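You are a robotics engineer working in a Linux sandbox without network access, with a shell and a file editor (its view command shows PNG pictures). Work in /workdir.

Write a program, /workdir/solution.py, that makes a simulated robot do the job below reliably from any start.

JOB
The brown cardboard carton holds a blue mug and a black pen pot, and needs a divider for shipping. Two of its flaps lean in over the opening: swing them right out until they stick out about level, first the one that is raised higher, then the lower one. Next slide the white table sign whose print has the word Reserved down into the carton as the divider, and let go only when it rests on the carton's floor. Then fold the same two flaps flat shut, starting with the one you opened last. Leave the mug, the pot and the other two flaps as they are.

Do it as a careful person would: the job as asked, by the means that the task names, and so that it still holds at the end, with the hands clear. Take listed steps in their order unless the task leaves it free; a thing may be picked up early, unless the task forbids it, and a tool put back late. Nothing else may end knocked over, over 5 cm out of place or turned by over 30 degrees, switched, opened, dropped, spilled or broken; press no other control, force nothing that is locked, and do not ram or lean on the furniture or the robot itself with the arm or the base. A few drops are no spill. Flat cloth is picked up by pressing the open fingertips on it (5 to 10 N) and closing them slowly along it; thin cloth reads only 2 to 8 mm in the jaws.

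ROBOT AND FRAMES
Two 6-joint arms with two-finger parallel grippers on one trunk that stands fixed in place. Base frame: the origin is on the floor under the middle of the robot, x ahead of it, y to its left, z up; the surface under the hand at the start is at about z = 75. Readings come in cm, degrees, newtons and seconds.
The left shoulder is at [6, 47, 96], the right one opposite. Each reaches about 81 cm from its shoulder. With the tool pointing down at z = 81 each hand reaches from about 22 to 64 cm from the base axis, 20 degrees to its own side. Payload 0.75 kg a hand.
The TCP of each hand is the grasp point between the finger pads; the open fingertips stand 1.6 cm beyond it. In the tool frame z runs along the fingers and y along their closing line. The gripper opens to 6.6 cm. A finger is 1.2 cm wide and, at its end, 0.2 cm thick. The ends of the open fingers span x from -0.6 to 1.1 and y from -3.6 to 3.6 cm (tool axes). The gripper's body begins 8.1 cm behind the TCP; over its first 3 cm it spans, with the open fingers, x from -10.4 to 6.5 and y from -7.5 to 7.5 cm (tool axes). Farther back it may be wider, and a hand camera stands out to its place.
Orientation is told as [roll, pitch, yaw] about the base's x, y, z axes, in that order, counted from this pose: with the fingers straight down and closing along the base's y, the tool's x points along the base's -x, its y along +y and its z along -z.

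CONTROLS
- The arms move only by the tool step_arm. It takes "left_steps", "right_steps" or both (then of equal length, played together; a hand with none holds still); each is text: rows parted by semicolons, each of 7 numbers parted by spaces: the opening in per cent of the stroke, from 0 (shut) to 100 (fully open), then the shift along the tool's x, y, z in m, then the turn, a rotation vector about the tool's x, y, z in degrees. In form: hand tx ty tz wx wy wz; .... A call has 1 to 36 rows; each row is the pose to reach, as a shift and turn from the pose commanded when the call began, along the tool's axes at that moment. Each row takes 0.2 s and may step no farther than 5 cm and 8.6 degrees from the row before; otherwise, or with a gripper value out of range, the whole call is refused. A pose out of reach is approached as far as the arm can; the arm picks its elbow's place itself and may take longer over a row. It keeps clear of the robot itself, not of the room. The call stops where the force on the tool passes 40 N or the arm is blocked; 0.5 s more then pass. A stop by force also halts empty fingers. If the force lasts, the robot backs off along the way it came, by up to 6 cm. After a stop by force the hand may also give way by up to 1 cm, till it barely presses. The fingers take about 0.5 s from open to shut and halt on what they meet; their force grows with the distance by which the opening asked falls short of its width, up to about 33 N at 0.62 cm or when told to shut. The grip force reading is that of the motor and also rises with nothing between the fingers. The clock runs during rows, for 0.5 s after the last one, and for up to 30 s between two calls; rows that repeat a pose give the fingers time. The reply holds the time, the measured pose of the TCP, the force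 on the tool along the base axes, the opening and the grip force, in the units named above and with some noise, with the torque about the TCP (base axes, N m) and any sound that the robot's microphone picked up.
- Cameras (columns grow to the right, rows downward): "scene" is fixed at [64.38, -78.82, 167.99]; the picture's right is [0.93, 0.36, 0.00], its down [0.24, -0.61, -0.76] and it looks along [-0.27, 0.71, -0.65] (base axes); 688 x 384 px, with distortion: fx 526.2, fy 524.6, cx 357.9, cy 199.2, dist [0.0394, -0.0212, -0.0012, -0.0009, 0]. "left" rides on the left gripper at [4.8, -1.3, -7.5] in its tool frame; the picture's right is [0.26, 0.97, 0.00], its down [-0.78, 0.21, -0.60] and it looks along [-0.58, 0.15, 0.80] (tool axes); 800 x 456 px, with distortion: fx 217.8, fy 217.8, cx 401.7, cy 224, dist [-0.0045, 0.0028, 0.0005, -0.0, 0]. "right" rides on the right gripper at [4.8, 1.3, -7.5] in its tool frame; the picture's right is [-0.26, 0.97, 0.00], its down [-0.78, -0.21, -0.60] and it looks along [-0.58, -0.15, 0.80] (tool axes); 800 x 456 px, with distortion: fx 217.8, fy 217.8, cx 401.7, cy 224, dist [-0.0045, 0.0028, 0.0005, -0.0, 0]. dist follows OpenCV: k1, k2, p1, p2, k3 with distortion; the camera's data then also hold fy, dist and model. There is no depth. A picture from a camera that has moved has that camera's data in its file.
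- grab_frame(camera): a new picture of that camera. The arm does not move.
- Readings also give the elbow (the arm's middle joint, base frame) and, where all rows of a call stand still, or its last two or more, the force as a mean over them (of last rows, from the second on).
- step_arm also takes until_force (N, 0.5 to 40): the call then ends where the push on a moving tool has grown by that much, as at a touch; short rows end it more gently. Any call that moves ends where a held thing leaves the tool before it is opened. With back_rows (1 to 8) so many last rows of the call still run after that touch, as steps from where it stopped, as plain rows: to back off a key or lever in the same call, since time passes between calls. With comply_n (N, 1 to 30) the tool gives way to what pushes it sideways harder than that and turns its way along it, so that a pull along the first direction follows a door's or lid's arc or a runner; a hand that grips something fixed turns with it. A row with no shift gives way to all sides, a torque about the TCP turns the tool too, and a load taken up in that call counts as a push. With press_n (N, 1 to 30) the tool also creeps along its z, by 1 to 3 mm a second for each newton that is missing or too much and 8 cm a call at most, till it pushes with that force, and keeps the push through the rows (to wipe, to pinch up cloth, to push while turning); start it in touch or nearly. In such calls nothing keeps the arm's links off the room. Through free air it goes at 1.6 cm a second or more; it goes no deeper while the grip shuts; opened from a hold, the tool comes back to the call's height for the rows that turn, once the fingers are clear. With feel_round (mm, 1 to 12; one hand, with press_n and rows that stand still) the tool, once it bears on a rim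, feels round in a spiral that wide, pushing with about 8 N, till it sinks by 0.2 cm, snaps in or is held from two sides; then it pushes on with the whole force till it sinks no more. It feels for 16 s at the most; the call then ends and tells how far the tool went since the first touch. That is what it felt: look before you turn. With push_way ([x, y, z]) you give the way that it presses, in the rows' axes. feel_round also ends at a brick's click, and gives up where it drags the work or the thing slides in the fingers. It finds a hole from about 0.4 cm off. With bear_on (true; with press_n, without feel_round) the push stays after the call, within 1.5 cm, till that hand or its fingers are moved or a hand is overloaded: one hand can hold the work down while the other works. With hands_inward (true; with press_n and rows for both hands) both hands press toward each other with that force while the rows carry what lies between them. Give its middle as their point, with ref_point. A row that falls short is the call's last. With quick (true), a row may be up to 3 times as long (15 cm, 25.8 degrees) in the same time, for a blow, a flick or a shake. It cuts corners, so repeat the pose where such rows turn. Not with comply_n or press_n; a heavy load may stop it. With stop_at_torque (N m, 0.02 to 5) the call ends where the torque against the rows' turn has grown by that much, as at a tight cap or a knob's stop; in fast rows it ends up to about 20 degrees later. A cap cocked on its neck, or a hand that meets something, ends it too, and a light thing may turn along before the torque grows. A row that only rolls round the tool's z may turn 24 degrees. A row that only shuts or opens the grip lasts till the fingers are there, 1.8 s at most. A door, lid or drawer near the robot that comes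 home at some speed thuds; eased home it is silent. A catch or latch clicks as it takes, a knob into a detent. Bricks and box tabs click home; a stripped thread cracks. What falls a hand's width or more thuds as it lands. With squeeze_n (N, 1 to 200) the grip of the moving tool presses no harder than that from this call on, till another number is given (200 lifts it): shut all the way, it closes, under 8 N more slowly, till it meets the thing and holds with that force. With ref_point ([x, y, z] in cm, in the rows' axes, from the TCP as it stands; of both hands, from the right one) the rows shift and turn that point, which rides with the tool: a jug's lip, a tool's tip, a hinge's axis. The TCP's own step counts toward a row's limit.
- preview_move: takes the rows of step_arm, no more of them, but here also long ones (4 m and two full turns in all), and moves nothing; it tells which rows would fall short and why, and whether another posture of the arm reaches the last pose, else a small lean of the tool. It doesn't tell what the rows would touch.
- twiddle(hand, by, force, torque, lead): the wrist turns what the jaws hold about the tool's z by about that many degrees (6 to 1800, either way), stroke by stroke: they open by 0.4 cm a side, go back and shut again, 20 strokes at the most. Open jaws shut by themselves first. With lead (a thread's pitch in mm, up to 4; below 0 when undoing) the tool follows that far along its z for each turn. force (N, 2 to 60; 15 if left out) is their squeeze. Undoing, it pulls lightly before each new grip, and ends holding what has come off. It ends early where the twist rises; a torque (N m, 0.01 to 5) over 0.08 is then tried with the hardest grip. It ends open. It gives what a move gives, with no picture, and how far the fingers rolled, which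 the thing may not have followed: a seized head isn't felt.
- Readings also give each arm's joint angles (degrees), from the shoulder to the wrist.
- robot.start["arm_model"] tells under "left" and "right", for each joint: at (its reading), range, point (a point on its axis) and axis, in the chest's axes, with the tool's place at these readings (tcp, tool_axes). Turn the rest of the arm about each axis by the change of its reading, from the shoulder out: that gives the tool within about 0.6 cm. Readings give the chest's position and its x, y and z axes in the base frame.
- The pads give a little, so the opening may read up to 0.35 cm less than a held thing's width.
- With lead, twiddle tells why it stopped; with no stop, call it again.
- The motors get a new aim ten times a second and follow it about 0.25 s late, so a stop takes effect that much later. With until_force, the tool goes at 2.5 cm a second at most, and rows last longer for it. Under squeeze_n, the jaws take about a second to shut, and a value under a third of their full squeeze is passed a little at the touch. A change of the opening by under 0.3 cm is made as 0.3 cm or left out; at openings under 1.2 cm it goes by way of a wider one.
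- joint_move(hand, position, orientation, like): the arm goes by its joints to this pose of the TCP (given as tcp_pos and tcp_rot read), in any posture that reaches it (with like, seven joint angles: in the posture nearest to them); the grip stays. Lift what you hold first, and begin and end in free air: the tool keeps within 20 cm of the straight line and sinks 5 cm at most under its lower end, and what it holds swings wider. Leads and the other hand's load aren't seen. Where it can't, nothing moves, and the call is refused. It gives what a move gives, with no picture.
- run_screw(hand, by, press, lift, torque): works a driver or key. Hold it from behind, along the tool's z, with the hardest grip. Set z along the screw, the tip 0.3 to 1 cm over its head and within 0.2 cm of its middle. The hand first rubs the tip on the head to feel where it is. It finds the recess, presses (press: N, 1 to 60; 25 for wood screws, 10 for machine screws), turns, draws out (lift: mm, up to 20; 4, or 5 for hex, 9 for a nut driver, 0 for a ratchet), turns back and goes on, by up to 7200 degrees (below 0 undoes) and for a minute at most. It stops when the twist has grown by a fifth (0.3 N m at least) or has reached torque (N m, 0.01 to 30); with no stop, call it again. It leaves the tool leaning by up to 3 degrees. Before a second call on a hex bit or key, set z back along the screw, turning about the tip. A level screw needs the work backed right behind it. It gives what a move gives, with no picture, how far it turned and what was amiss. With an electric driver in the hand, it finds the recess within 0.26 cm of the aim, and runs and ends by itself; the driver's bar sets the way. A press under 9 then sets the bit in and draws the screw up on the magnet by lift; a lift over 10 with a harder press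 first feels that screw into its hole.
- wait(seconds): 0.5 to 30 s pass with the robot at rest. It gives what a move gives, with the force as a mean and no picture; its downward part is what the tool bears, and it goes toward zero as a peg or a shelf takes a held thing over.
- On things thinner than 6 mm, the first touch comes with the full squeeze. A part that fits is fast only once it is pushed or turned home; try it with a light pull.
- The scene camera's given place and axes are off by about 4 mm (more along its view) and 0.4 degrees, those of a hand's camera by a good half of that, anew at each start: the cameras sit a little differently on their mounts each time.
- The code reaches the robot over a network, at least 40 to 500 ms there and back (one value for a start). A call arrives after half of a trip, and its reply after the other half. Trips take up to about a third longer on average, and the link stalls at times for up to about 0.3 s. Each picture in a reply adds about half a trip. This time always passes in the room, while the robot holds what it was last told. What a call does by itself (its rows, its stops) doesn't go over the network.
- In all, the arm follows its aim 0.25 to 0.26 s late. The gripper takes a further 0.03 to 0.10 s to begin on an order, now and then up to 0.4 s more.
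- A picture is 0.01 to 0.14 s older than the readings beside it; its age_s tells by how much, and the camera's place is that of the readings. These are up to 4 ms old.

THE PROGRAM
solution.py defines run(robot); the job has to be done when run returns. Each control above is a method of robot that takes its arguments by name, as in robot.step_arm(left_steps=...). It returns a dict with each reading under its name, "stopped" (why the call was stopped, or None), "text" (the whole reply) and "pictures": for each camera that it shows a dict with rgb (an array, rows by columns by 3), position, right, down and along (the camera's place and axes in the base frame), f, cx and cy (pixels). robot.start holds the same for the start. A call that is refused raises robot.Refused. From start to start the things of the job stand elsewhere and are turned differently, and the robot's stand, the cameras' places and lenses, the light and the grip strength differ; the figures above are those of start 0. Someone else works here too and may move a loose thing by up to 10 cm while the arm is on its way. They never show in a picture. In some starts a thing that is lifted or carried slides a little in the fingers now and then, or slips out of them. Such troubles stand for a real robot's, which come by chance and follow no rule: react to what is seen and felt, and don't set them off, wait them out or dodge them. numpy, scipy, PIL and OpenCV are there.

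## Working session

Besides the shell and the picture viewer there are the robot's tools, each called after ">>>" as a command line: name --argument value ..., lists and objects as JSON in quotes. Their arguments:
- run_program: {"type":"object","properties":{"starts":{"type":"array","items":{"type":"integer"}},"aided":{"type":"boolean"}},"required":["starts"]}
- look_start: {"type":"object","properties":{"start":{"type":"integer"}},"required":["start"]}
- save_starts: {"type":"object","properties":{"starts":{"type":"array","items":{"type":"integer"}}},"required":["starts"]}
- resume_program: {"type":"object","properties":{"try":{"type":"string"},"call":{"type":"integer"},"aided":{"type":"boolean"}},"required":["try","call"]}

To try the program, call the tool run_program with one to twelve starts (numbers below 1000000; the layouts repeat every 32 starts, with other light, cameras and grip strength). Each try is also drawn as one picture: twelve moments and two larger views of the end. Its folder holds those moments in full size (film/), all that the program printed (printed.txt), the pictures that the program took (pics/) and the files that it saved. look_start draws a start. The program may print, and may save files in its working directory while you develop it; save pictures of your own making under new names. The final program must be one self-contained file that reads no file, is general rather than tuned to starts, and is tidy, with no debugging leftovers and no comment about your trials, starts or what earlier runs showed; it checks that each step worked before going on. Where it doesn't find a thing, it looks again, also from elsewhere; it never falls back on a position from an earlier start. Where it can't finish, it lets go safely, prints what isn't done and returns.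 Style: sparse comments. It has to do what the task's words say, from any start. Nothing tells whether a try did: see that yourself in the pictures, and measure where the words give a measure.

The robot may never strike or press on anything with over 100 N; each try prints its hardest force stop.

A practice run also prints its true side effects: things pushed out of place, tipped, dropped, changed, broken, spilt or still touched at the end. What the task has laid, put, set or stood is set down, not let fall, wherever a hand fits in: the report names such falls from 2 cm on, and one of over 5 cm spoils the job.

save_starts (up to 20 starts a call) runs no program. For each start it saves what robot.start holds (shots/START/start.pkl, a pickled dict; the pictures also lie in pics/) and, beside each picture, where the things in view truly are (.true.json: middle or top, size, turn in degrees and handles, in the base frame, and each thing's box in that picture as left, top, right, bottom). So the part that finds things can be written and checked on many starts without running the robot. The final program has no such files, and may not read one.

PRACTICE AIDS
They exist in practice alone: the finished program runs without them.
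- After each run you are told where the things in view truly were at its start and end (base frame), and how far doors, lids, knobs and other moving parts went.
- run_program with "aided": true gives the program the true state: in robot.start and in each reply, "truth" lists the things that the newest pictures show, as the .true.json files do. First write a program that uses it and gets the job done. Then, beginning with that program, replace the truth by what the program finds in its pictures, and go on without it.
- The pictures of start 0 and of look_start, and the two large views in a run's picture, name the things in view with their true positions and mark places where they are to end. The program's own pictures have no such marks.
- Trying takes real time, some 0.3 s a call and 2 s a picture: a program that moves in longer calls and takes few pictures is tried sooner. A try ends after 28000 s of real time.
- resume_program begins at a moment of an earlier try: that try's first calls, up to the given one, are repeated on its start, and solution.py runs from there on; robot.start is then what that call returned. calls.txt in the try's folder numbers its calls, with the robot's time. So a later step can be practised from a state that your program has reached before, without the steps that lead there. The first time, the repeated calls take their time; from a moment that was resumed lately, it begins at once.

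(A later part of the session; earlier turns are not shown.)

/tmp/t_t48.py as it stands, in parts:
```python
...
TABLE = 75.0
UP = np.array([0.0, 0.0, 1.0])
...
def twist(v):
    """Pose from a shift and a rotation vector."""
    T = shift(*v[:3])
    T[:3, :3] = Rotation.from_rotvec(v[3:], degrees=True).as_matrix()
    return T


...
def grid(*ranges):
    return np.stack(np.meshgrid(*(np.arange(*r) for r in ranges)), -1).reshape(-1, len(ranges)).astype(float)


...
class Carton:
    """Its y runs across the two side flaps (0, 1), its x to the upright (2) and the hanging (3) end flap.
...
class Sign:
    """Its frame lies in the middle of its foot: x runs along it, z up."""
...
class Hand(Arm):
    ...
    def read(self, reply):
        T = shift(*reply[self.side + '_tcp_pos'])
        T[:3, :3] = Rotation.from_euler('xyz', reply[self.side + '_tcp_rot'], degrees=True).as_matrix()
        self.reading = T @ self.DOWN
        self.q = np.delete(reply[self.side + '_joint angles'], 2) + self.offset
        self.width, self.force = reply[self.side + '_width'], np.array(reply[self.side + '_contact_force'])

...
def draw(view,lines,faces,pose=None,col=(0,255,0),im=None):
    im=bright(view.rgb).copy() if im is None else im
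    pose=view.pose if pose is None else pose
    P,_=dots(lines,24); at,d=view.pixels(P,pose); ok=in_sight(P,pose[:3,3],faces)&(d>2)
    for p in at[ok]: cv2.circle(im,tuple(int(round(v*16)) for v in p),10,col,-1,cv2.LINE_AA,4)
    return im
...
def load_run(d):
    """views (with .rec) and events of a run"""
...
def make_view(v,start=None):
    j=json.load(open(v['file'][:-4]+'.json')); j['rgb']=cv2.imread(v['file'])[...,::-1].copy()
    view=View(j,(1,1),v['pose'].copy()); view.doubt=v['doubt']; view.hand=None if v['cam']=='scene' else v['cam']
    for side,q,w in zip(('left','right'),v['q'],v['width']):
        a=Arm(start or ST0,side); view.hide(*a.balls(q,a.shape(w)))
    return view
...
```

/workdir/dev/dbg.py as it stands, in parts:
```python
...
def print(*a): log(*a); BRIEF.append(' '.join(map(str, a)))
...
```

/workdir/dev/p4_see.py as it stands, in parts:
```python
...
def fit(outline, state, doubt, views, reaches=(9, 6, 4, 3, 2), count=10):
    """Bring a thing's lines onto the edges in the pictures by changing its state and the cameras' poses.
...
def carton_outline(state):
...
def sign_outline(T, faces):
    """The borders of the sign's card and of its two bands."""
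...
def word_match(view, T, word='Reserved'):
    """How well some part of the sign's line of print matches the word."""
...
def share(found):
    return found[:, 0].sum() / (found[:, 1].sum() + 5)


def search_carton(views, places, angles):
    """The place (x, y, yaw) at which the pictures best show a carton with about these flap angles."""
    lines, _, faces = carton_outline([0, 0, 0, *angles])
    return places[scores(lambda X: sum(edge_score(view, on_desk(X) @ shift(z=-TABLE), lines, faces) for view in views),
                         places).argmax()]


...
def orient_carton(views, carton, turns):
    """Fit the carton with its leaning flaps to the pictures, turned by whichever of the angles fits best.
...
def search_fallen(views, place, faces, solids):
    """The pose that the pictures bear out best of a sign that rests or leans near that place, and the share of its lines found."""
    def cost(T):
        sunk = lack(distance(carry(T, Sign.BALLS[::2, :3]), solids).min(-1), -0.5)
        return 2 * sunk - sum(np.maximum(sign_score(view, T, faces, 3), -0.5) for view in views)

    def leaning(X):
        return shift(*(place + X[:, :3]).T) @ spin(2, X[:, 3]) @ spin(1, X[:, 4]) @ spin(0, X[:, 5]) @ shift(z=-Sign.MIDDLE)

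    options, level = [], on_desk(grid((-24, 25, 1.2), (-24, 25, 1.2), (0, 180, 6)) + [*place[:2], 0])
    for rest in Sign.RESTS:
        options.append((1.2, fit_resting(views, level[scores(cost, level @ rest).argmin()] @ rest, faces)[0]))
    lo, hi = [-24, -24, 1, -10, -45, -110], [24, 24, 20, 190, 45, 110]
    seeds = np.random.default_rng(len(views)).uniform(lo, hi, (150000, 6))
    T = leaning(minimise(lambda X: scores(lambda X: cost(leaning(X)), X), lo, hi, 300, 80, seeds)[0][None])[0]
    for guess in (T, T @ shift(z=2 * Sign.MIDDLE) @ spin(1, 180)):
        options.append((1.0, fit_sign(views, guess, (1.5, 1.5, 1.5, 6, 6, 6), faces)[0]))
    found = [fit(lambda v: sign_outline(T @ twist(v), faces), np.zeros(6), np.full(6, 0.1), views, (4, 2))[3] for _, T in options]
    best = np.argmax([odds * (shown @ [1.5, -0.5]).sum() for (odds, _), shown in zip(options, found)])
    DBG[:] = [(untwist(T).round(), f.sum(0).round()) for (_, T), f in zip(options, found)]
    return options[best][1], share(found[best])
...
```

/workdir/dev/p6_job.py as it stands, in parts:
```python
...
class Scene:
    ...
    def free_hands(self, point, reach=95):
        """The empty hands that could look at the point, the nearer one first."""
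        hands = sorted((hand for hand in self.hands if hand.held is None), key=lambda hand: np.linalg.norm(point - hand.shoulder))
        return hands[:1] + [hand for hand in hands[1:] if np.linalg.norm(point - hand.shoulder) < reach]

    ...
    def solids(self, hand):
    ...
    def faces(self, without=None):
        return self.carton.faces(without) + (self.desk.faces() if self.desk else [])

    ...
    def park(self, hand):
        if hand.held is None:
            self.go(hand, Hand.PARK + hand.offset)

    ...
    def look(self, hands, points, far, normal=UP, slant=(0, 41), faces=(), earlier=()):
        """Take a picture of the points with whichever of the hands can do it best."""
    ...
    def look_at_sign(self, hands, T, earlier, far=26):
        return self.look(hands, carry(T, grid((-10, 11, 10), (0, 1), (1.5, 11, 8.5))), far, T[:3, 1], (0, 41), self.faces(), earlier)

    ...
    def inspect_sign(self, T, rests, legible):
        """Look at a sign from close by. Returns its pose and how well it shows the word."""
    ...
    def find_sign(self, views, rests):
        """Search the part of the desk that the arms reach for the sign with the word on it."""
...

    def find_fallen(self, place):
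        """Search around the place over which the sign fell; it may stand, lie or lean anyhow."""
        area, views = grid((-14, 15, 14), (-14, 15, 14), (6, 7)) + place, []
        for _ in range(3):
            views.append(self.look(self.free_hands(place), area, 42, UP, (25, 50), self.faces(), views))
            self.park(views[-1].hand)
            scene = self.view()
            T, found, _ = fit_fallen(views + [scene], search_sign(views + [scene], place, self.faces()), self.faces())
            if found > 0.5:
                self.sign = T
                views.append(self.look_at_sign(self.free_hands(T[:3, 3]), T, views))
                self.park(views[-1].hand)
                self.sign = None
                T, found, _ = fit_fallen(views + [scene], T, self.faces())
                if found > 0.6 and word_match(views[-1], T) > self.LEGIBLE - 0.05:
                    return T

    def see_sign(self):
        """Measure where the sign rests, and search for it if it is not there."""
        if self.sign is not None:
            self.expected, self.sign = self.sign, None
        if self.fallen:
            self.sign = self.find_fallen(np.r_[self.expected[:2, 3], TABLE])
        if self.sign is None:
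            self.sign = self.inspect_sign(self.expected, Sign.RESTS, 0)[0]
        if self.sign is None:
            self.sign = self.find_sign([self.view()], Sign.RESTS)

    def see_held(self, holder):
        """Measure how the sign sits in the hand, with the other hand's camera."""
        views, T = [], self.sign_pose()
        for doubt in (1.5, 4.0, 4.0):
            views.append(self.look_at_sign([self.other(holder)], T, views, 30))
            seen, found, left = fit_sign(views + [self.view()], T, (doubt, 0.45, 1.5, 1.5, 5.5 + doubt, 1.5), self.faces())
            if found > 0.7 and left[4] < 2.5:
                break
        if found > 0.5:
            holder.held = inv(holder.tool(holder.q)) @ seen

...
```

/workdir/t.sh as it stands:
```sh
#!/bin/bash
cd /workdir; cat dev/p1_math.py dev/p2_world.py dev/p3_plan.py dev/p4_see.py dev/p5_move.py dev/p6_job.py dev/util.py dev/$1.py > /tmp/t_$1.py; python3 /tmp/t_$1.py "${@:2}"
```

```bash
cd /workdir && cat dev/p1_math.py dev/p2_world.py
```

```text
"""Open a carton's two leaning flaps, stand the Reserved sign in it as a divider, and shut them again.

Lengths are in cm and angles in degrees. A pose is a 4 x 4 matrix in the base frame.
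"""
from contextlib import suppress
from itertools import chain

import cv2
import numpy as np
from PIL import Image, ImageDraw, ImageFont
from scipy.optimize import least_squares
from scipy.spatial.transform import Rotation

TABLE = 75.0
UP = np.array([0.0, 0.0, 1.0])


class Trouble(Exception):
    """A step could not be done."""


class Setback(Trouble):
    """Something went amiss that another look and another attempt may put right."""


# ---------------------------------------------------------------- geometry

def spin(axis, angle):
    """Poses turned about the x, y or z axis (0, 1, 2)."""
    a = np.radians(angle)
    i, j = (axis + 1) % 3, (axis + 2) % 3
    T = np.broadcast_to(np.eye(4), np.shape(a) + (4, 4)).copy()
    T[..., i, i] = T[..., j, j] = np.cos(a)
    T[..., j, i] = np.sin(a)
    T[..., i, j] = -T[..., j, i]
    return T


def shift(x=0.0, y=0.0, z=0.0):
    v = np.stack(np.broadcast_arrays(x, y, z), -1)
    T = np.broadcast_to(np.eye(4), v.shape[:-1] + (4, 4)).copy()
    T[..., :3, 3] = v
    return T


def twist(v):
    """Pose from a shift and a rotation vector."""
    T = shift(*v[:3])
    T[:3, :3] = Rotation.from_rotvec(v[3:], degrees=True).as_matrix()
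    return T


def untwist(T):
    return np.r_[T[:3, 3], Rotation.from_matrix(T[:3, :3]).as_rotvec(degrees=True)]


def inv(T):
    out = np.array(T)
    out[..., :3, :3] = np.swapaxes(T[..., :3, :3], -1, -2)
    out[..., :3, 3] = -(out[..., :3, :3] @ T[..., :3, 3:])[..., 0]
    return out


def carry(T, points):
    return points @ np.swapaxes(T[..., :3, :3], -1, -2) + T[..., None, :3, 3]


def apart(A, B):
    """Distance and angle between two poses."""
    v = untwist(inv(A) @ B)
    return np.linalg.norm(v[:3]), np.linalg.norm(v[3:])


def on_desk(X):
    return shift(X[..., 0], X[..., 1], TABLE) @ spin(2, X[..., 2])


def grid(*ranges):
    return np.stack(np.meshgrid(*(np.arange(*r) for r in ranges)), -1).reshape(-1, len(ranges)).astype(float)


def lack(value, wanted):
    return np.maximum(wanted - value, 0.0)


def block(lo, hi, T=np.eye(4), padding=0.0):
    """A solid: the inverse of its middle's pose, its half sizes and a rounded padding."""
    lo, hi = np.minimum(lo, hi), np.maximum(lo, hi)
    return inv(T @ shift(*(lo + hi) / 2)).astype(np.float32), ((hi - lo) / 2).astype(np.float32), float(padding)


def distance(points, solids):
    """Distance from points to the nearest solid, negative inside."""
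    flat = np.ascontiguousarray(points.reshape(-1, 3).T, np.float32)
    best = np.full(flat.shape[1], 99.0, np.float32)
    for T, half, padding in solids:
        d = np.abs(T[:3, :3] @ flat + T[:3, 3:]) - half[:, None]
        inside = np.minimum(np.maximum(np.maximum(d[0], d[1]), d[2]), 0)
        d = np.maximum(d, 0) ** 2
        best = np.minimum(best, np.sqrt(d[0] + d[1] + d[2]) + inside - padding)
    return best.reshape(points.shape[:-1])


def minimise(cost, lo, hi, size=100, rounds=60, seeds=(), seed=0):
    """Differential evolution; cost takes one candidate a row."""
    rng = np.random.default_rng(seed)
    lo, hi = np.asarray(lo, float), np.asarray(hi, float)
    X = np.vstack([np.reshape(seeds, (-1, len(lo))), rng.uniform(lo, hi, (size, len(lo)))])
    C = cost(X)
    keep = np.argsort(C)[:size]
    X, C = X[keep], C[keep]
    for _ in range(rounds):
        elite = X[np.argsort(C)[rng.integers(size // 6, size=size)]]
        a, b = rng.integers(size, size=(2, size))
        trial = X + rng.uniform(0.35, 0.9, (size, 1)) * (elite - X + X[a] - X[b])
        trial = np.clip(np.where(rng.random(X.shape) < 0.9, trial, X), lo, hi)
        tried = cost(trial)
        better = tried < C
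        X[better], C[better] = trial[better], tried[better]
    return X[C.argmin()], C.min()


# ---------------------------------------------------------------- the things

class Carton:
    """Its y runs across the two side flaps (0, 1), its x to the upright (2) and the hanging (3) end flap.

    A flap's angle is 0 upright, 90 level outward and -90 shut.
    """
    HALF_X, HALF_Y, HEIGHT, FLOOR, CARD = 14.3, 14.5, 14.0, 0.4, 0.3
    # per flap: way out, hinge's distance from the middle, hinge's height, half width, length
    FLAPS = [(-90, 14.4, 13.5, 13.9, 13.7), (90, 14.4, 13.5, 13.9, 13.7),
             (0, 14.2, 14.0, 14.5, 15.2), (180, 14.1, 14.0, 14.5, 12.9)]
    LEANING = (-45, -45, 3, 128)   # the flaps' angles to begin a search from
    OPEN, AJAR, SHUT = 95.0, 45.0, -91.5
    BALANCE, GYRATION = np.array([-1.0, -0.4]), 13.0   # middle and radius of its friction on the desk

    def __init__(self, x, y, yaw, *angles):
        self.state = np.array([x, y, yaw, *angles], float)
        self.pose = shift(x, y, TABLE) @ spin(2, yaw)
        self.angles = self.state[3:]

    def with_flap(self, i, angle):
        state = self.state.copy()
        state[3 + i] = angle
        return Carton(*state)

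    def slid(self, move):
        return Carton(*(self.pose @ shift(*move))[:2, 3], *self.state[2:])

    def flap(self, i, angle=None):
        """Flap's frame: x is the way it opens, y its hinge, z runs to its free edge."""
        way, out, high = self.FLAPS[i][:3]
        return self.pose @ spin(2, way) @ shift(out, 0, high) @ spin(1, self.angles[i] if angle is None else angle)

    def flap_points(self, i, angles):
        half, length = self.FLAPS[i][3:]
        return carry(self.flap(i, angles), grid((0, 1), (-1, 1.1, 0.2), (0.25, 1.1, 0.25)) * [0, half, length])

    def outside(self):
        """Points spread over the walls and the flaps."""
        wall = grid((1, 2), (-1, 1.1, 0.25), (0.5, 1.1, 0.5)) * [self.HALF_Y, self.HALF_X, self.HEIGHT]
        return np.vstack([*carry(self.pose @ spin(2, [0, 90, 180, 270]), wall), *(self.flap_points(i, None) for i in range(4))])

    def flap_solid(self, i):
        half, length = self.FLAPS[i][3:]
        return block([-self.CARD / 2, -half, 0], [self.CARD / 2, half, length], self.flap(i))

    def faces(self, without=None):
        """Flaps and walls, each flat along its own x."""
        out = [self.flap_solid(i) for i in range(4) if i != without]
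        for way, far, high, half, _ in self.FLAPS:
            out.append(block([far - self.CARD / 2, -half - 0.2, 0], [far + self.CARD / 2, half + 0.2, high],
                             self.pose @ spin(2, way)))
        return out

    def solids(self, without=None):
        out = self.faces(without)
        out.append(block([5.5, -3.5, 0], [13.5, 3.5, 10.2], self.pose))
        out.append(block([-5.6, -3.5, 0], [-13.5, 3.5, 10.0], self.pose))
        out.append(block([-8.8, 0, 0], [-10.2, 7.8, 9.0], self.pose))
        return out


class Sign:
    """Its frame lies in the middle of its foot: x runs along it, z up."""
    HALF, FOOT, MIDDLE, HEIGHT = 10.0, 2.5, 5.6, 10.8
    BANDS = (0.6, 1.6, 9.0, 10.6)
    BALLS = np.array([[x, y, z, 0.3] for x in (-9.8, -5, 0, 5, 9.8)
                      for y, z in ((-2.3, 0.2), (2.3, 0.2), (0, 3.5), (0, 7), (0, 10.6))])
    RESTS = shift(z=[0, 2.44, 2.44]) @ spin(0, [0, 103, -103])   # standing, or fallen on either face

    @classmethod
    def solids(cls, T):
        return [block([-cls.HALF, -0.3, 0], [cls.HALF, 0.3, cls.HEIGHT], T),
                block([-cls.HALF, -cls.FOOT, 0], [cls.HALF, cls.FOOT, 0.4], T)]

    @classmethod
    def grip(cls, along, depth, slant, turned):
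        """Tool pose in the sign's frame for a grip on its top edge."""
        return shift(along, 0, cls.HEIGHT - depth) @ spin(1, slant + 180) @ spin(2, 180 * turned)

    @classmethod
    def foot_grip(cls, along, side, slant, turned):
        return shift(along, side * (cls.FOOT - 0.3), 0.2) @ spin(0, -90 * side) @ spin(1, slant + 180) @ spin(2, 180 * turned)

    @staticmethod
    def opening(T):
        """How wide the jaws open to pick the sign up from that pose."""
        return Arm.OPEN if T[2, 2] > 0.5 else 4.5


class Desk:
    """Two screens stand along the desk's middle; the frame lies under the round shelf between them."""
    SCREENS, TAPER, RAIL, TOP = [(48.3, 132), (-93, -9.6)], 3.3, 13.1, 32.9
    SHELF, RADIUS, HALF, SEAM = 15.4, 10.2, 60.0, 26.9

    def __init__(self, x, y, yaw):
        self.pose = shift(x, y, TABLE) @ spin(2, yaw)

    def faces(self):
        return [block([-0.3, a, self.RAIL], [0.3, b, self.TOP], self.pose) for a, b in self.SCREENS]

    def solids(self):
        """Screens, shelf with the pack on it, posts and, last, the top."""
        out = [block([-2.0, a, 0], [2.0, b, self.TOP + 1], self.pose) for a, b in self.SCREENS]
        out += [block([-9.8, -2.6, 13.8], [9.8, 2.6, 16.0], self.pose @ spin(2, turn)) for turn in range(0, 180, 30)]
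        out.append(block([-6.5, -3, 16], [6, 4.5, 19.3], self.pose, 1.5))
        out += [block([-2, a, 0], [2, b, 14], self.pose) for a, b in ((-10, 10), (43, 49))]
        return out + [block([-self.HALF - 30, -200, -9], [self.HALF, 200, 0], self.pose)]


STAND = [block([-25, -62, 78], [18, 62, 84]), block([-24, -4, 80], [-17, 4, 190])]
STAND += [block([-3, y, 80], [6, y, 86], padding=9.7) for y in (47, -47)]


# ---------------------------------------------------------------- the arms

class Arm:
    """Kinematics and shape of one arm. A joint vector holds the six moving joints."""
    CROOK, OPEN = 11.23, 6.6
    # balls (x, y, z, radius) in the tool frame
    FINGER = np.array([[0.2, 0.2, 1.1, 0.55], [0.1, 0.55, -0.4, 1.0], [-0.8, 0.9, -2.2, 1.1], [0.8, 0.9, -2.2, 1.1],
                       [-1.4, 1.45, -4.3, 1.45], [1.4, 1.45, -4.3, 1.45]])
    RIDGES = np.array([[x, y, -7.7] for x in (-2.8, 2.6) for y in (-2.6, 2.6)])   # of the shut fingers, from their tip
    BODY = np.array([[0, y, -8.4, 2.3] for y in (-6, -3, 0, 3, 6)] + [
        [5.0, 0, -7.7, 2.0], [-8.6, 0, -11, 3.3], [-4.5, 0, -12, 2.2], [-1, 0, -11.5, 3.2],
        [0, 0, -15.5, 3.2], [0, 0, -20, 3.8]])

    def __init__(self, start, side):
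        model = start['arm_model'][side]
        points = np.array(model['point'] + [model['tcp']]) @ np.array(start['chest axes']) + start['chest position']
        self.side = side
        self.mirror = -1.0 if side == 'left' else 1.0
        self.shoulder = points[1]
        self.upper, self.fore, self.hand = np.linalg.norm(np.diff(points[[1, 3, 5, 7]], axis=0), axis=1)
        self.lo, self.hi = np.array(model['range'])[[0, 1, 3, 4, 5, 6]].T + [[8], [-8]]
        # one branch only: elbow up, wrist bent and away from its singular pose
        self.lo[2], self.hi[2], self.lo[4], self.hi[4] = self.CROOK + 12, 155, 12, 120

    def links(self, q):
        """Tool poses, elbows and wrists."""
        q, m = np.asarray(q, float), self.mirror
        base = shift(*self.shoulder) @ spin(2, m * q[..., 0])
        elbow = base @ spin(1, q[..., 1] + self.CROOK - 90) @ shift(self.upper)
        wrist = elbow @ spin(1, q[..., 2] - self.CROOK) @ shift(self.fore)
        tool = wrist @ spin(0, m * q[..., 3]) @ spin(1, q[..., 4]) @ spin(0, m * q[..., 5])
        return tool @ (shift(self.hand) @ spin(1, 90)), elbow[..., :3, 3], wrist[..., :3, 3]

    def tool(self, q):
        return self.links(q)[0]

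    def solve(self, T):
        """Joints for tool poses, and the reach left over."""
        v = T[..., :3, 3] - self.hand * T[..., :3, 2] - self.shoulder
        d, a, b = np.linalg.norm(v, axis=-1), self.upper, self.fore
        bend = np.arccos(np.clip((d * d - a * a - b * b) / (2 * a * b), -1, 1))
        yaw = np.arctan2(v[..., 1], v[..., 0])
        rise = np.arcsin(v[..., 2] / d) + np.arctan2(b * np.sin(bend), a + b * np.cos(bend))
        W = spin(1, np.degrees(rise - bend)) @ spin(2, -np.degrees(yaw)) @ T @ spin(1, -90)
        q = np.stack([self.mirror * yaw, np.pi / 2 - rise, bend,
                      self.mirror * np.arctan2(W[..., 1, 0], -W[..., 2, 0]),
                      np.arccos(np.clip(W[..., 0, 0], -1, 1)),
                      self.mirror * np.arctan2(W[..., 0, 1], W[..., 0, 2])], -1)
        return np.degrees(q) + [0, -self.CROOK, self.CROOK, 0, 0, 0], a + b - d

    def stretch(self, q):
        """How far the wrist is out from the upright axis through the shoulder."""
        return self.upper * np.sin(np.radians(q[..., 1] + self.CROOK)) + self.fore * np.sin(np.radians(q[..., 1] + q[..., 2]))

    def strain(self, q, spare=9.0):
        """Penalty for poses near the ends of the reach or of a joint's range."""
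        beyond = (lack(q, self.lo + [6, 6, -99, 6, 6, 6]) + lack(self.hi - 6, q)).sum(-1)
        return (0.3 * lack(spare, 3.0) ** 2 + 40 * lack(spare, 0.8) + 0.05 * beyond ** 2
                + 0.3 * lack(self.stretch(q), 14) ** 2)

    def shape(self, width=0.0, held=None):
        """Balls that make up the hand, with the sign if it is held at that pose in the tool frame."""
        balls = [(self.FINGER + [0, width / 2, 0, 0]) * [1, s, 1, 1] for s in (1, -1)] + [self.BODY]
        if held is not None:
            balls.append(np.c_[carry(held, Sign.BALLS[:, :3]), Sign.BALLS[:, 3]])
        return np.vstack(balls)

    def balls(self, q, shape):
        """Middles and radii of balls that cover the hand and the links."""
        T, elbow, wrist = self.links(q)
        part = np.linspace(0, 0.83, 6)[:, None]
        fore = elbow[..., None, :] + part * (wrist - elbow)[..., None, :]
        upper = self.shoulder + part[3:] * (elbow - self.shoulder)[..., None, :]
        radii = np.r_[shape[:, 3], 4.5, 3.5, 3.2, 3.2, 4.0, 4.0, 3.5, 3.5, 3.5]
        return np.concatenate([carry(T, shape[:, :3]), fore, upper], -2), radii

    def clearance(self, q, shape, solids):
        middles, radii = self.balls(q, shape)
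        return (distance(middles, solids) - radii).min(-1)
```

```bash
cd /workdir && cat dev/p3_plan.py
```

```text
# ---------------------------------------------------------------- planning

def crowding(gap, wanted=3.5):
    return 0.4 * lack(gap, wanted) ** 2 + 15 * lack(gap, 1.3)


def leaning(arm, at, lean, sway, roll):
    """Tool attitudes at these places, counted from straight down as seen from the shoulder."""
    heading = np.degrees(np.arctan2(at[..., 1] - arm.shoulder[1], at[..., 0] - arm.shoulder[0]))
    return spin(2, heading) @ spin(1, -lean) @ spin(0, sway) @ spin(1, 180) @ spin(2, roll)


def plan_stroke(arm, finger, carton, i, goal, room, seed=0):
    """Joint path along which the hand swings flap i to the goal angle, and its cost.

    Finger 0 pushes with the shut hand, 1 or -1 with that finger of the open hand. The fingertip stays
    well inside the flap's edges; where, and how the tool leans, varies smoothly over the swing.
    The first and last poses stand off from the flap.
    """
    half, length = Carton.FLAPS[i][3:]
    begin = carton.angles[i]
    way = np.sign(goal - begin)
    shape, solids = arm.shape(Arm.OPEN * abs(finger)), carton.solids(without=i) + room
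    slab = [block([-0.15, -half, 0], [0.15, half, length])]
    tip = np.array([0.2, finger * Arm.OPEN / 2, 1.6])
    ridges = np.array([[x, y, -6.1] for x in (-2.8, 2.6) for y in ((0.4 * finger, 2.6 * finger) if finger else (-2.6, 2.6))])
    pushing = np.r_[[finger >= 0] * 6, [finger <= 0] * 6, [False] * (len(shape) - 3)]

    def poses(X, steps):
        t = np.linspace(0, 1, steps)[:, None]
        flap = carton.flap(i, begin + t[:, 0] * (goal - begin))
        knots = np.hstack([(1 - t) ** 2, 2 * t * (1 - t), t ** 2]) @ X.reshape(-1, 3, 5)
        along, radius, lean, sway, roll = np.moveaxis(knots, -1, 0)
        at = (flap @ shift(0, along, radius))[..., :3, 3]
        T = leaning(arm, at, lean, sway, roll)
        x, y, z = np.moveaxis(ridges @ np.swapaxes(T[..., :3, :3], -1, -2) @ flap[:, :3, :3], -1, 0)

        def overlap(grown):
            side = (half + grown - np.sign(y) * along[..., None]) / (np.abs(y) + 1e-6)
            end = (length + grown - radius[..., None]) / np.maximum(z, 1e-6)
            return np.maximum(way * x * np.minimum(np.minimum(side, end), 1), 0).max(-1)

        T[..., :3, 3] = at - T[..., :3, :3] @ tip - way * (overlap(0) + 0.15)[..., None] * flap[:, :3, 0]
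        order = np.r_[0, :steps, steps - 1]
        T, flap = T[:, order], flap[order]
        for end in (0, -1):
            T[:, end, :3, 3] -= way * 2.2 * flap[end, :3, 0]
        return T, flap, radius, (overlap(0.5) - overlap(-1.5)) / 2

    def cost(X):
        T, flap, radius, slope = poses(X, 4 + int(abs(goal - begin) / 18))
        q, spare = arm.solve(T)
        middles, radii = arm.balls(q, shape)
        others = (distance(middles, solids) - radii).min(-1)
        own = distance(carry(inv(flap), middles), slab) - radii
        each = arm.strain(q, spare) + crowding(others) + crowding(own[..., ~pushing].min(-1), 2.6)
        touch = 2 * lack(0.3, slope) ** 2 + 20 * lack(1.3, slope) + 0.04 * lack(radius, 10) ** 2
        return (each.mean(-1) + each.max(-1) + touch.mean(-1) + touch.max(-1) + 0.1 * lack(radius[:, -1], 10) ** 2
                + lack(own[:, 0, pushing].min(-1), 1.8) ** 2 + 2e-4 * (np.diff(q, axis=1) ** 2).sum((1, 2)))

    lo, hi = [-half + 2.5, 5, -45, -90, -180], [half - 2.5, length - 2.5, 100, 90, 180]
    steady = np.tile(np.random.default_rng(seed).uniform(lo, hi, (1500, 5)), 3)
    best, least = minimise(cost, lo * 3, hi * 3, 80, 70, steady, seed)
    return arm.solve(poses(best[None], 25)[0][0])[0], least


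def plan_swing(arms, carton, i, goal, room):
    """The longest good stroke toward the goal: arm, finger, joint path and the angle it ends at."""
    begin, found = carton.angles[i], []
    parts = max(1, min(6, round(abs(goal - begin) / 25)))
    for share in np.arange(parts, 0, -1) / parts:
        end = begin + share * (goal - begin)
        middle = carton.flap(i, (begin + end) / 2)[:3, 3]
        for finger in (0, 1, -1):
            for arm in sorted(arms, key=lambda arm: np.linalg.norm(middle - arm.shoulder)):
                if np.linalg.norm(middle - arm.shoulder) > 88:
                    continue
                path, cost = plan_stroke(arm, finger, carton, i, end, room)
                found.append((cost + 0.3 * abs(finger) + 3 * (1 - share) + (share < 1), arm, finger, path, end))
                best = min(found, key=lambda option: option[0])
                if best[0] < 1.2 + 3 * (1 - share) + (share < 1):
                    return best
    if not found:
        raise Trouble('the flap is out of reach')
    return best


def plan_push(arm, carton, move, turn, i, room):
    """Joint path along which the shut hand slides the carton along one of its axes, and its cost.

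    The hand pushes on the wall under flap i or, where that flap leans toward it, squarely on its free edge.
    It pushes as far off the middle as turns the carton by the given angle.
    """
    way, far = carton.pose[:3, :2] @ move / np.hypot(*move), np.hypot(*move)
    shape, fingers, others = arm.shape(), 2 * len(Arm.FINGER), carton.solids()
    ahead = carton.flap(i, 0)[:3, 0] @ way > 0
    by_edge = ahead and carton.angles[i] < -20
    if by_edge:
        frame = carton.flap(i) @ shift(z=Carton.FLAPS[i][4]) @ spin(1, 90) @ spin(2, 180)
        pushed = others.pop(i)
    else:
        frame = carton.flap(i, 0) @ spin(2, 180 * ahead)
        pushed = block([0.15, -Carton.HALF_X, 0], [-10, Carton.HALF_X, -Carton.HEIGHT], frame)
        del others[4 + i]
    travel = np.r_[-2.0, np.linspace(0, far, 5), far - 2.0]
    middle = (inv(frame) @ carton.pose @ shift(*Carton.BALANCE))[:3, 3]
    gain = np.degrees(np.expm1(-middle[0] * far / Carton.GYRATION ** 2) / -middle[0])
    aim = middle[1] + np.clip(turn / gain, -2.5, 2.5)

    def poses(X):
        at = (frame @ shift(*X[:, :3].T))[:, :3, 3]
        T = leaning(arm, at, *X[:, 3:].T)
        T[:, :3, 3] = at - 1.6 * T[:, :3, 2]
        return shift(*np.outer(way, travel)) @ T[:, None]

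    def cost(X):
        T = poses(X)
        q, spare = arm.solve(T)
        middles, radii = arm.balls(q, shape)
        own, rest = distance(middles[:, 1], [pushed]) - radii, distance(middles[:, :2], others).min(1) - radii
        total = (arm.strain(q, spare) + crowding((distance(middles, room) - radii).min(-1), 2.5)).max(-1)
        if by_edge:
            x, _, z = np.moveaxis(Arm.RIDGES @ np.swapaxes(T[:, 1, :3, :3], 1, 2) @ frame[:3, :3], -1, 0)
            total += (np.degrees(np.arctan2(x, z)).min(-1) / 8) ** 2 + ((carton.angles[i] + 62) / 5) ** 2 + 1
        return (total + 30 * np.abs(own[:, :fingers].min(-1)) + crowding(rest[:, :fingers].min(-1) + 0.5, 2.5)
                + crowding(np.minimum(own, rest)[:, fingers:].min(-1)) + ((X[:, 1] - aim) * (gain + 1) / 4) ** 2
                + 0.2 * (X[:, 2] + 4.5) ** 2)

    lo, hi = [-2, -11.5, -9, -45, -90, -180], [6, 11.5, -2.0, 100, 90, 180]
    best, least = minimise(cost, lo, hi, 120, 120, np.random.default_rng(0).uniform(lo, hi, (5000, 6)))
    return arm.solve(poses(best[None])[0])[0], least


def plan_slide(arms, carton, move, turn, room):
    """The best push for that move: its joint path, its cost and the arm."""
    return min(((*plan_push(arm, carton, move, turn, i, room), arm) for arm in arms for i in ((2,) if move[0] else (0, 1))),
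               key=lambda plan: plan[1])


def tightness(points, shifts, room, spare=0.0, most=99.0):
    """For each shift, a cost for the points' coming near the furniture; a gap of most is always enough."""
    gaps = distance(points.reshape(-1, 3) + shifts[:, None], room).min(1)
    return 10 * lack(gaps, min(most, 0.8 + spare)) + 0.7 * lack(gaps, min(most, 2.0 + spare))


def slide_costs(carton, starts, ends, room):
    """Costs of sliding the carton from each start to each end, which count from its place in its own axes."""
    points = carton.outside()
    now, far = distance(points, room).min(), np.hypot(*(ends - starts).T)
    near = [tightness(points, (starts + part * (ends - starts)) @ carton.pose[:3, :2].T, room, 0, now) for part in (0.33, 0.67, 1)]
    return (2.0 + 0.1 * far + np.max(near, 0)) * (far > 0)


def room_needed(arms, carton, flaps, room, spare):
    """The least move after which those flaps swing freely and can be lifted from level.

    It goes along the carton's y and then along its x; the first flap may be set ajar to let a hand in.
    """
    moves = grid((0, 25, 0.75), (-15, 15.1, 0.75))
    ajar = carton.with_flap(flaps[0], max(Carton.AJAR, carton.angles[flaps[0]]))
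    cost = slide_costs(carton, 0 * moves, moves * [0, 1], room) + slide_costs(ajar, moves * [0, 1], moves, room)
    for k, weight in zip(flaps, (1.5, 1.0)):
        swept = carton.flap_points(k, np.linspace(0, max(Carton.OPEN + 5, carton.angles[k]), 12))
        cost += weight * tightness(swept, moves @ carton.pose[:3, :2].T, room, spare)
    found, opened = [], carton.with_flap(0, Carton.OPEN + 3).with_flap(1, Carton.OPEN + 3)
    while len(found) < 8 and (not found or min(found)[0] > cost.min()):
        move = moves[cost.argmin()]
        efforts = [plan_swing(arms, opened.slid(move), k, 65, room)[0] - 4 * (not move.any()) for k in flaps]
        if move[1]:
            efforts.append(min(plan_slide(arms, start, move * [0, 1], 0, room)[1] for start in (carton, ajar)))
        if move[0]:
            efforts.append(plan_slide(arms, ajar.slid(move * [0, 1]), move * [1, 0], 0, room)[1])
        found.append((cost.min() + lack(6, np.array(efforts)).sum(), *move))
        cost[np.hypot(*((moves - move) / [6, 2.5]).T) < 1] = np.inf
    return np.array(min(found)[1:])


def ways_home(carton, home, room):
    """The moves along the carton's x and y that bring it nearer to that place, the x move first."""
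    for axis in np.eye(2):
        moves = np.outer(np.arange(-25, 25.1, 0.5), axis)
        left = np.abs(((home[:2] - carton.state[:2]) @ carton.pose[:2, :2] - moves) @ axis)
        best = moves[np.argmin(left + slide_costs(carton, 0 * moves, moves, room))]
        if best.any():
            yield best


def plan_transit(arm, a, b, shape, solids, held=None, seed=0):
    """Joint path from a to b that keeps clear of the solids, and the clearance along it. A held sign stays low and upright."""
    t = (1 - np.cos(np.linspace(0, np.pi, 32)))[:, None] / 2
    bulge = np.hstack([6.75 * t * (1 - t) ** 2, 6.75 * t * t * (1 - t), np.sqrt(t) * (1 - t) ** 4, np.sqrt(1 - t) * t ** 4])
    lo, hi = np.minimum(arm.lo, np.minimum(a, b)), np.maximum(arm.hi, np.maximum(a, b))

    def paths(X):
        return np.clip(a + t * (b - a) + bulge @ X.reshape(-1, 4, 6), lo, hi)

    def cost(X):
        q = paths(X)
        middles, radii = arm.balls(q, shape)
        gap = (distance(middles, solids) - radii).min(-1)
        steps = np.linalg.norm(np.diff(middles[:, :, 0], axis=1), axis=-1)
        near = crowding(gap[:, 1:-1] - 0.15 * steps[:, 1:], 5.0) + 0.5 * lack(arm.stretch(q[:, 1:-1]), 13) ** 2
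        toll = 0.01
        if held is not None:
            sign = arm.tool(q[:, 1:]) @ held
            toll += 0.002 * (sign[..., 2, 3] - TABLE) + 0.2 * (1 - sign[..., 2, 2])
        return near.mean(-1) + 0.3 * near.max(-1) + (toll * steps).sum(-1) + 2e-4 * (np.diff(q, axis=1) ** 2).sum((1, 2))

    span = np.tile([40, 50, 50, 50, 50, 40], 4)
    rng = np.random.default_rng(seed)
    seeds = np.vstack([np.zeros(24), rng.uniform(-1, 1, (200, 24)) * span * rng.uniform(0, 0.7, (200, 1))])
    best, _ = minimise(cost, -span, span, 50, 45 if held is None else 130, seeds, seed)
    path = paths(best[None])[0]
    return path, arm.clearance(path, shape, solids)


def plan_look(arm, points, far, normal, slant, faces, solids, earlier=(), seed=0):
    """Joints from which the hand's camera sees the points past its fingers, and a cost.

    The camera should be about that far away, within a range of angles from a surface's normal,
    and apart from its earlier places.
    """
    shape, middle = arm.shape(), points.mean(0)

    def cost(q):
        T = arm.tool(q)
        camera = T @ arm.mount
        eye = camera[:, :3, 3]
        x, y, z = np.moveaxis(carry(inv(camera), points), -1, 0)
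        x, y = x / np.maximum(z, 1), y / np.maximum(z, 1)
        out = np.minimum(4 * (lack(1.3, np.abs(x)) + lack(y, -0.9) + lack(-0.3, y)), 1) + 0.1 * np.abs(y + 0.6)
        out = np.maximum(np.minimum(out, 2), ~in_sight(points, eye[:, None], faces))
        away = np.linalg.norm(eye - middle, axis=1)
        angle = np.degrees(np.arccos(np.abs((eye - middle) @ normal) / away))
        total = (5 * out.mean(1) + 3 * np.log(away / far) ** 2 + ((angle - np.clip(angle, *slant)) / 22) ** 2
                 + arm.strain(q, arm.solve(T)[1] - 2) + crowding(arm.clearance(q, shape, solids), 7.0)
                 + 2e-5 * ((q - arm.goal) ** 2).sum(1))
        return total + sum(1.5 * lack(np.linalg.norm(eye - place, axis=1) / far, 0.6) for place in earlier)

    lo, hi = np.maximum(arm.lo, [-70, -80, 0, -95, 25, -180]), np.minimum(arm.hi, [100, 90, 180, 95, 180, 180])
    return minimise(cost, lo, hi, 60, 50, np.random.default_rng(seed).uniform(lo, hi, (3000, 6)), seed)


def pose_cost(arm, T, shape, solids):
    q, spare = arm.solve(T)
    return arm.strain(q, spare) + crowding(arm.clearance(q, shape, solids), 3.0)


def hand_gap(A, a, B, b):
    """Least gap between two sets of balls carried by the poses A and B."""
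    between = carry(A, a[:, :3])[..., :, None, :] - carry(B, b[:, :3])[..., None, :, :]
    return (np.linalg.norm(between, axis=-1) - a[:, 3, None] - b[:, 3]).min((-1, -2))


def places(carton, count):
    """Poses for the sign between the mug and the pot, with a cost for being off the ideal."""
    rng = np.random.default_rng(0)
    off = rng.uniform(-1, 1, (count, 4)) * np.linspace(0, 1, count)[:, None] ** 0.5 * [1.5, 2.0, 20, 9]
    off = np.vstack([off, off])
    T = (carton.pose @ shift(off[:, 0], off[:, 1], Carton.FLOOR + Sign.FOOT * np.sin(np.radians(np.abs(off[:, 3]))))
         @ spin(2, off[:, 2] + np.repeat([90, -90], count)) @ spin(0, off[:, 3]))
    gap = (distance(carry(T, Sign.BALLS[:, :3]), carton.solids()) - Sign.BALLS[:, 3]).min(-1)
    return T, ((off / [1.2, 1.5, 9, 3.5]) ** 2).sum(-1) + 2 * lack(gap, 2.6) ** 2


def place_costs(arm, grips, carton, room, count):
    """For each grip, the best place for the sign and its cost."""
    T, off = places(carton, count)
    tools = T @ grips[:, None]
    cost = off + sum(arm.strain(*arm.solve(shift(0, 0, up) @ tools)) for up in (-0.5, 3))
    cost[grips[:, 2, 2] > -0.3] += 500
    good = cost < cost.min(1, keepdims=True) + 12
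    good &= cost < cost.min() + 60
    cost[~good] = 1e3
    q = arm.solve(tools[good])[0]
    cost[good] += crowding(arm.clearance(q, arm.shape(2.0), carton.solids() + room), 3.0)
    return T[cost.argmin(1)], cost.min(1)


def way_out(sign, carton):
    """The short level shift after which the sign can be lifted past the flaps."""
    heading, far = np.meshgrid(np.radians(np.arange(0, 360, 15)), np.arange(0, 22, 1.5))
    moves = np.stack([far * np.cos(heading), far * np.sin(heading), 0 * far], -1).reshape(-1, 1, 1, 3)
    points, solids = carry(sign, Sign.BALLS[:, :3]), carton.solids()
    sliding = distance(points + moves * np.linspace(0, 1, 6)[:, None, None], solids).min(-1)
    rising = distance(points + moves + UP * np.arange(0, 16, 2)[:, None, None], solids).min((1, 2))
    cost = 0.1 * far.ravel() + lack(rising, 3.0) ** 2 + 3 * lack(sliding.min(1), min(sliding[0, 0], 2.0))
    return shift(*moves[cost.argmin(), 0, 0])


def all_grips():
    """Grips on the sign's top edge and on the long edges of its foot, and what speaks against each."""
    along, depth, slant, turned = grid((-8, 9, 2), (2.0, 3.3, 1.2), (-50, 51, 10), (0, 2)).T
    grips = [Sign.grip(along, depth, slant, turned)]
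    cost = [(along / 6) ** 2 + (slant / 45) ** 2 + 0.3 * (3.2 - depth)]
    along, side, slant, turned = grid((-6, 7, 3), (-1, 2, 2), (-45, 46, 15), (0, 2)).T
    grips.append(Sign.foot_grip(along, side, slant, turned))
    cost.append(3 + (along / 4) ** 2 + (slant / 30) ** 2)
    grips, cost = np.vstack(grips), np.concatenate(cost)
    gap = (distance(carry(grips, Arm.BODY[:, :3]), Sign.solids(np.eye(4))) - Arm.BODY[:, 3]).min(-1)
    return grips[gap > 0.8], (cost + 2 * lack(gap, 1.8) ** 2)[gap > 0.8]


def pick_costs(arm, grips, sign, carton, room):
    out, solids = way_out(sign, carton), carton.solids() + room
    tools, shape = sign @ grips, arm.shape(Sign.opening(sign))
    return (pose_cost(arm, tools, shape, solids) + pose_cost(arm, tools @ shift(0, 0, -6), shape, solids)
            + arm.strain(*arm.solve(shift(0, 0, 3) @ out @ tools)))


def passing_costs(arm, grip, grips):
    """The cost of a handover from one grip to each of the others."""
    return 4 + crowding(hand_gap(grip, arm.shape(), grips, arm.shape(Arm.OPEN)), 4.0)


def onward_costs(arms, carton, room):
    """For each arm and grip, the cost of getting the sign into the carton, with up to two handovers."""
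    grips, own = all_grips()
    passing = np.array([passing_costs(arms[0], grip, grips) for grip in grips])
    cost = own + [place_costs(arm, grips, carton, room, 120)[1] for arm in arms]
    for _ in range(2):
        cost = np.minimum(cost, own + (passing + cost[::-1, None]).min(-1))
    return cost


def plan_aside(arm, held, near, cartons, room):
    """A free place on the desk near that point where the hand can set the sign down."""
    rng = np.random.default_rng(0)
    T = on_desk(rng.uniform([25, -60, -180], [70, 70, 180], (6000, 3))) @ Sign.RESTS[rng.integers(3, size=6000)]
    solids = [solid for carton in cartons for solid in carton.solids()]
    gap = distance(carry(T, Sign.BALLS[:, :3]), solids + room[:-1]).min(-1)
    cost = sum(pose_cost(arm, shift(z=up) @ T @ inv(held), arm.shape(3.5), solids + room) for up in (0, 5))
    return T[np.argmin(cost + lack(gap, 6.0) ** 2 + 0.1 * np.linalg.norm(T[:, :2, 3] - near[:2], axis=1) + 9 * (T[:, 2, 2] < 0))]


def plan_handover(giver, held, taker, grip, carton, desk):
    """Pose of the sign at which both hands reach their grips, if possible low over the bare desk, and its cost."""
    holding, opened = giver.shape(0, held), taker.shape(Arm.OPEN)
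    solids, outline = STAND + desk.solids() + carton.solids(), carry(inv(carton.pose), carton.outside())
    above = [block(outline.min(0) - 99 * UP, outline.max(0) + 99 * UP, carton.pose)]

    def pose(X):
        return shift(*X[:, :3].T) @ spin(2, X[:, 3]) @ spin(1, X[:, 4]) @ spin(0, X[:, 5])

    def cost(X):
        T = pose(X)
        total = 2 * np.log1p((X[:, 4:] / [35, 17]) ** 2).sum(-1) + 0.06 * (X[:, 2] - TABLE)
        points = carry(T, Sign.BALLS[:, :3])
        total += 0.02 * lack(points[..., 0].min(-1), desk.pose[0, 3] - Desk.HALF + 5) ** 2
        total += 0.3 * np.minimum(lack(distance(points, above), 3), 8).mean(-1)
        clouds = []
        for arm, tool, shape in ((giver, T @ inv(held), holding), (taker, T @ grip, opened),
                                 (taker, T @ grip @ shift(0, 0, -7), opened)):
            q, spare = arm.solve(tool)
            middles, radii = arm.balls(q, shape)
            total += arm.strain(q, spare - 2) + crowding((distance(middles, solids) - radii).min(-1), 5.0)
            clouds.append((middles[:, -9:], radii[-9:]))
        (a, ra), (b, rb) = clouds[:2]
        return total + crowding((np.linalg.norm(a[:, :, None] - b[:, None], axis=-1) - ra[:, None] - rb).min((1, 2)), 6)

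    roll = 30 if min(-grip[2, 2], -held[2, 2]) > 0.3 else 120
    lo, hi = [22, -40, TABLE + 4, -200, -40, -roll], [65, 40, 125, 200, 40, roll]
    best, least = minimise(cost, lo, hi, 100, 80, np.random.default_rng(0).uniform(lo, hi, (6000, 6)))
    return pose(best[None])[0], least
```

```bash
cd /workdir && cat t.sh && for d in runs/01[5-9]* runs/02*; do echo "$(basename $d) $(grep -m1 orient_carton $d/log.txt | sed 's/.*\[\[//')"; done | awk '{printf "%s %s/%s; ", $1,$2,$3}'; echo; python3 - <<'E'
import re
s=open('dev/p4_see.py').read()
old=s[s.index("    found = [fit(lambda v: sign_outline(T @ twist(v), faces), np.zeros(6)"):]
new='''    fits = [fit(lambda v: sign_outline(T @ twist(v), faces), np.zeros(6), np.full(6, 0.1), views, (4, 2)) for _, T in options]
    best = np.argmax([odds * (found @ [1.5, -0.5]).sum() for (odds, _), (*_, found) in zip(options, fits)])
    for view, camera in zip(views, fits[best][2]):
        view.fitted = camera
    return options[best][1], share(fits[best][3])
'''
open('dev/p4_see.py','w').write(s.replace(old,new))
s=open('dev/p6_job.py').read()
a=s.index("    def find_fallen"); b=s.index("    def see_held")
s=s[:a]+'''    def find_fallen(self, place):
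        """Search around the place over which the sign fell; it may stand, lie or lean anyhow."""
        area, views = grid((-14, 15, 14), (-14, 15, 14), (6, 7)) + place, []
        for _ in range(5):
            if self.sign is None:
                views.append(self.look(self.free_hands(place), area, 42, UP, (10, 50), self.faces(), views))
            else:
                views.append(self.look_at_sign(self.free_hands(self.sign[:3, 3]), self.sign, views))
            self.park(views[-1].hand)
            T, found = search_fallen(views + [self.view()], place, self.faces(), self.carton.solids() + self.desk.solids()[-1:])
            if len(views) > 1 and found > 0.6 and max(word_match(view, T) for view in views) > self.LEGIBLE - 0.05:
                return T
            self.sign = T if found > 0.45 else None

    def see_sign(self):
        """Measure where the sign rests, and search for it if it does not stand there."""
        if self.sign is not None:
            self.expected, self.sign = self.sign, None
        T = None if self.fallen else self.inspect_sign(self.expected, Sign.RESTS, 0)[0]
        if T is None or T[2, 2] < 0.5:
            T = self.find_fallen(np.r_[self.expected[:2, 3], TABLE])
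        if T is None:
            self.sign = None
            T = self.find_sign([self.view()], Sign.RESTS)
        self.sign = T

'''+s[b:]
open('dev/p6_job.py','w').write(s)
E
sed -i '/DBG/d' dev/t48.py
```

```text
#!/bin/bash
cd /workdir; cat dev/p1_math.py dev/p2_world.py dev/p3_plan.py dev/p4_see.py dev/p5_move.py dev/p6_job.py dev/util.py dev/$1.py > /tmp/t_$1.py; python3 /tmp/t_$1.py "${@:2}"
015_start11 103.4/112.1]]; 015_start12 97.2/109.; 015_start14 116.7/123.5]]; 015_start17 107.5/131.7]]; 015_start24 66.4/76.; 015_start9 118.7/139.4]]; 016_start14 /; 017_start13 63.8/67.7]]; 017_start17 103.6/121.1]]; 017_start20 81.1/93.6]]; 017_start24 67.9/76.1]]; 017_start30 91./127.7]]; 017_start8 113./129.1]]; 018_start32 110.8/128.4]]; 018_start33 81.4/93.4]]; 018_start34 107.1/121.9]]; 018_start36 107.5/115.8]]; 018_start37 120./122.9]]; 018_start38 92.8/102.7]]; 018_start39 75.7/95.1]]; 018_start47 106.1/121.7]]; 018_start48 116.2/119.4]]; 018_start50 108.5/124.6]]; 018_start51 73.7/86.3]]; 018_start53 121.5/136.7]]; 019_start33 81.8/93.4]]; 019_start34 106.9/121.9]]; 019_start36 107.2/115.8]]; 019_start37 119.9/122.9]]; 019_start39 75.7/95.1]]; 019_start48 116.2/119.4]]; 020_start50 107.2/122.9]]; 020_start51 73.7/86.3]]; 020_start54 117.7/133.6]]; 020_start55 102.7/130.5]]; 020_start58 81.6/90.8]]; 020_start59 90.4/105.7]]; 021_start35 124.4/129.9]]; 021_start60 126./134.4]]; 021_start61 115.2/125.9]]; 021_start63 104.3/109.2]]; 021_start82 101.9/124.6]]; 021_start91 49.2/56.3]]; 
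```

```bash
cd /workdir && cat > dev/t49.py <<'E'
ims=[]
for run in ['021_start91','020_start59','017_start30','017_start13']:
    V,E=load_run(run); v=make_view(V[0])
    place=search_carton([v],grid((28,74,2),(-56,40,2),(0,360,5)),Carton.LEANING)
    c,f=orient_carton([v],Carton(*place,*Carton.LEANING),range(0,360,90))
    print(run,c.state,f)
    lines,_,faces=carton_outline(c.state); im=draw(v,lines,faces); im[v.free==0]//=2; ims.append(im)
cv2.imwrite('/tmp/m.png',np.vstack([np.hstack(ims[:2]),np.hstack(ims[2:])]))
E
OMP_NUM_THREADS=1 ./t.sh t49; grep -E 'orient|find_carton' runs/017_start30/log.txt | head
```

```text
021_start91 [ 58.1 -17.4  35.1 -36.8 -61.7   2.5 128. ] [[48.2 55.9]]
020_start59 [ 58.  -15.9  35.  -36.  -59.4   3.6 127.7] [[ 90.4 105.7]]
017_start30 [ 44.5 -28.9 262.2 -24.2 -85.4   1.2 127.7] [[ 91.  127.7]]
017_start13 [ 49.9 -18.1  71.9 -37.  -68.5   1.  128. ] [[62.  67.2]]
        orient_carton [ 44.5 -28.9 262.2 -24.2 -85.4   1.2 127.7] [[ 91.  127.7]]
        orient_carton [ 45.6 -31.8 265.4 -38.9 -60.7   2.7 128.9] [[ 87.  129.5]]
        orient_carton [ 49.9 -32.9 266.7 -81.5 -66.2   3.  128.2] [[ 57.  105.8]]
        orient_carton [ 46.1 -28.4 263.4 -43.  -92.3   4.7 128. ] [[68.3 85.9]]
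  16   57s find_carton()  C [ 46.1 -28.4 263.4 -43.  -92.3   4.7 128. ] dC [1.2 0.  1.5] true [-35.1, -60.2, 3.0] [76s]
        orient_carton [ 44.3 -28.6 262.  -78.7 -60.5   1.6 127.8] [[112.5 129.6]]
        orient_carton [ 44.6 -29.  262.1 -36.2 -60.8   1.3 128.1] [[88.8 95.8]]
        orient_carton [ 44.6 -29.  262.2 -36.2 -60.8   1.5 128.2] [[ 89.1 100.2]]
        orient_carton [ 44.7 -28.8 262.1 -36.1 -61.    1.5 128.3] [[ 94.3 102. ]]
        orient_carton [ 45.  -28.7 262.  -36.1 -61.3   1.7 128.3] [[102.3 109.2]]
```

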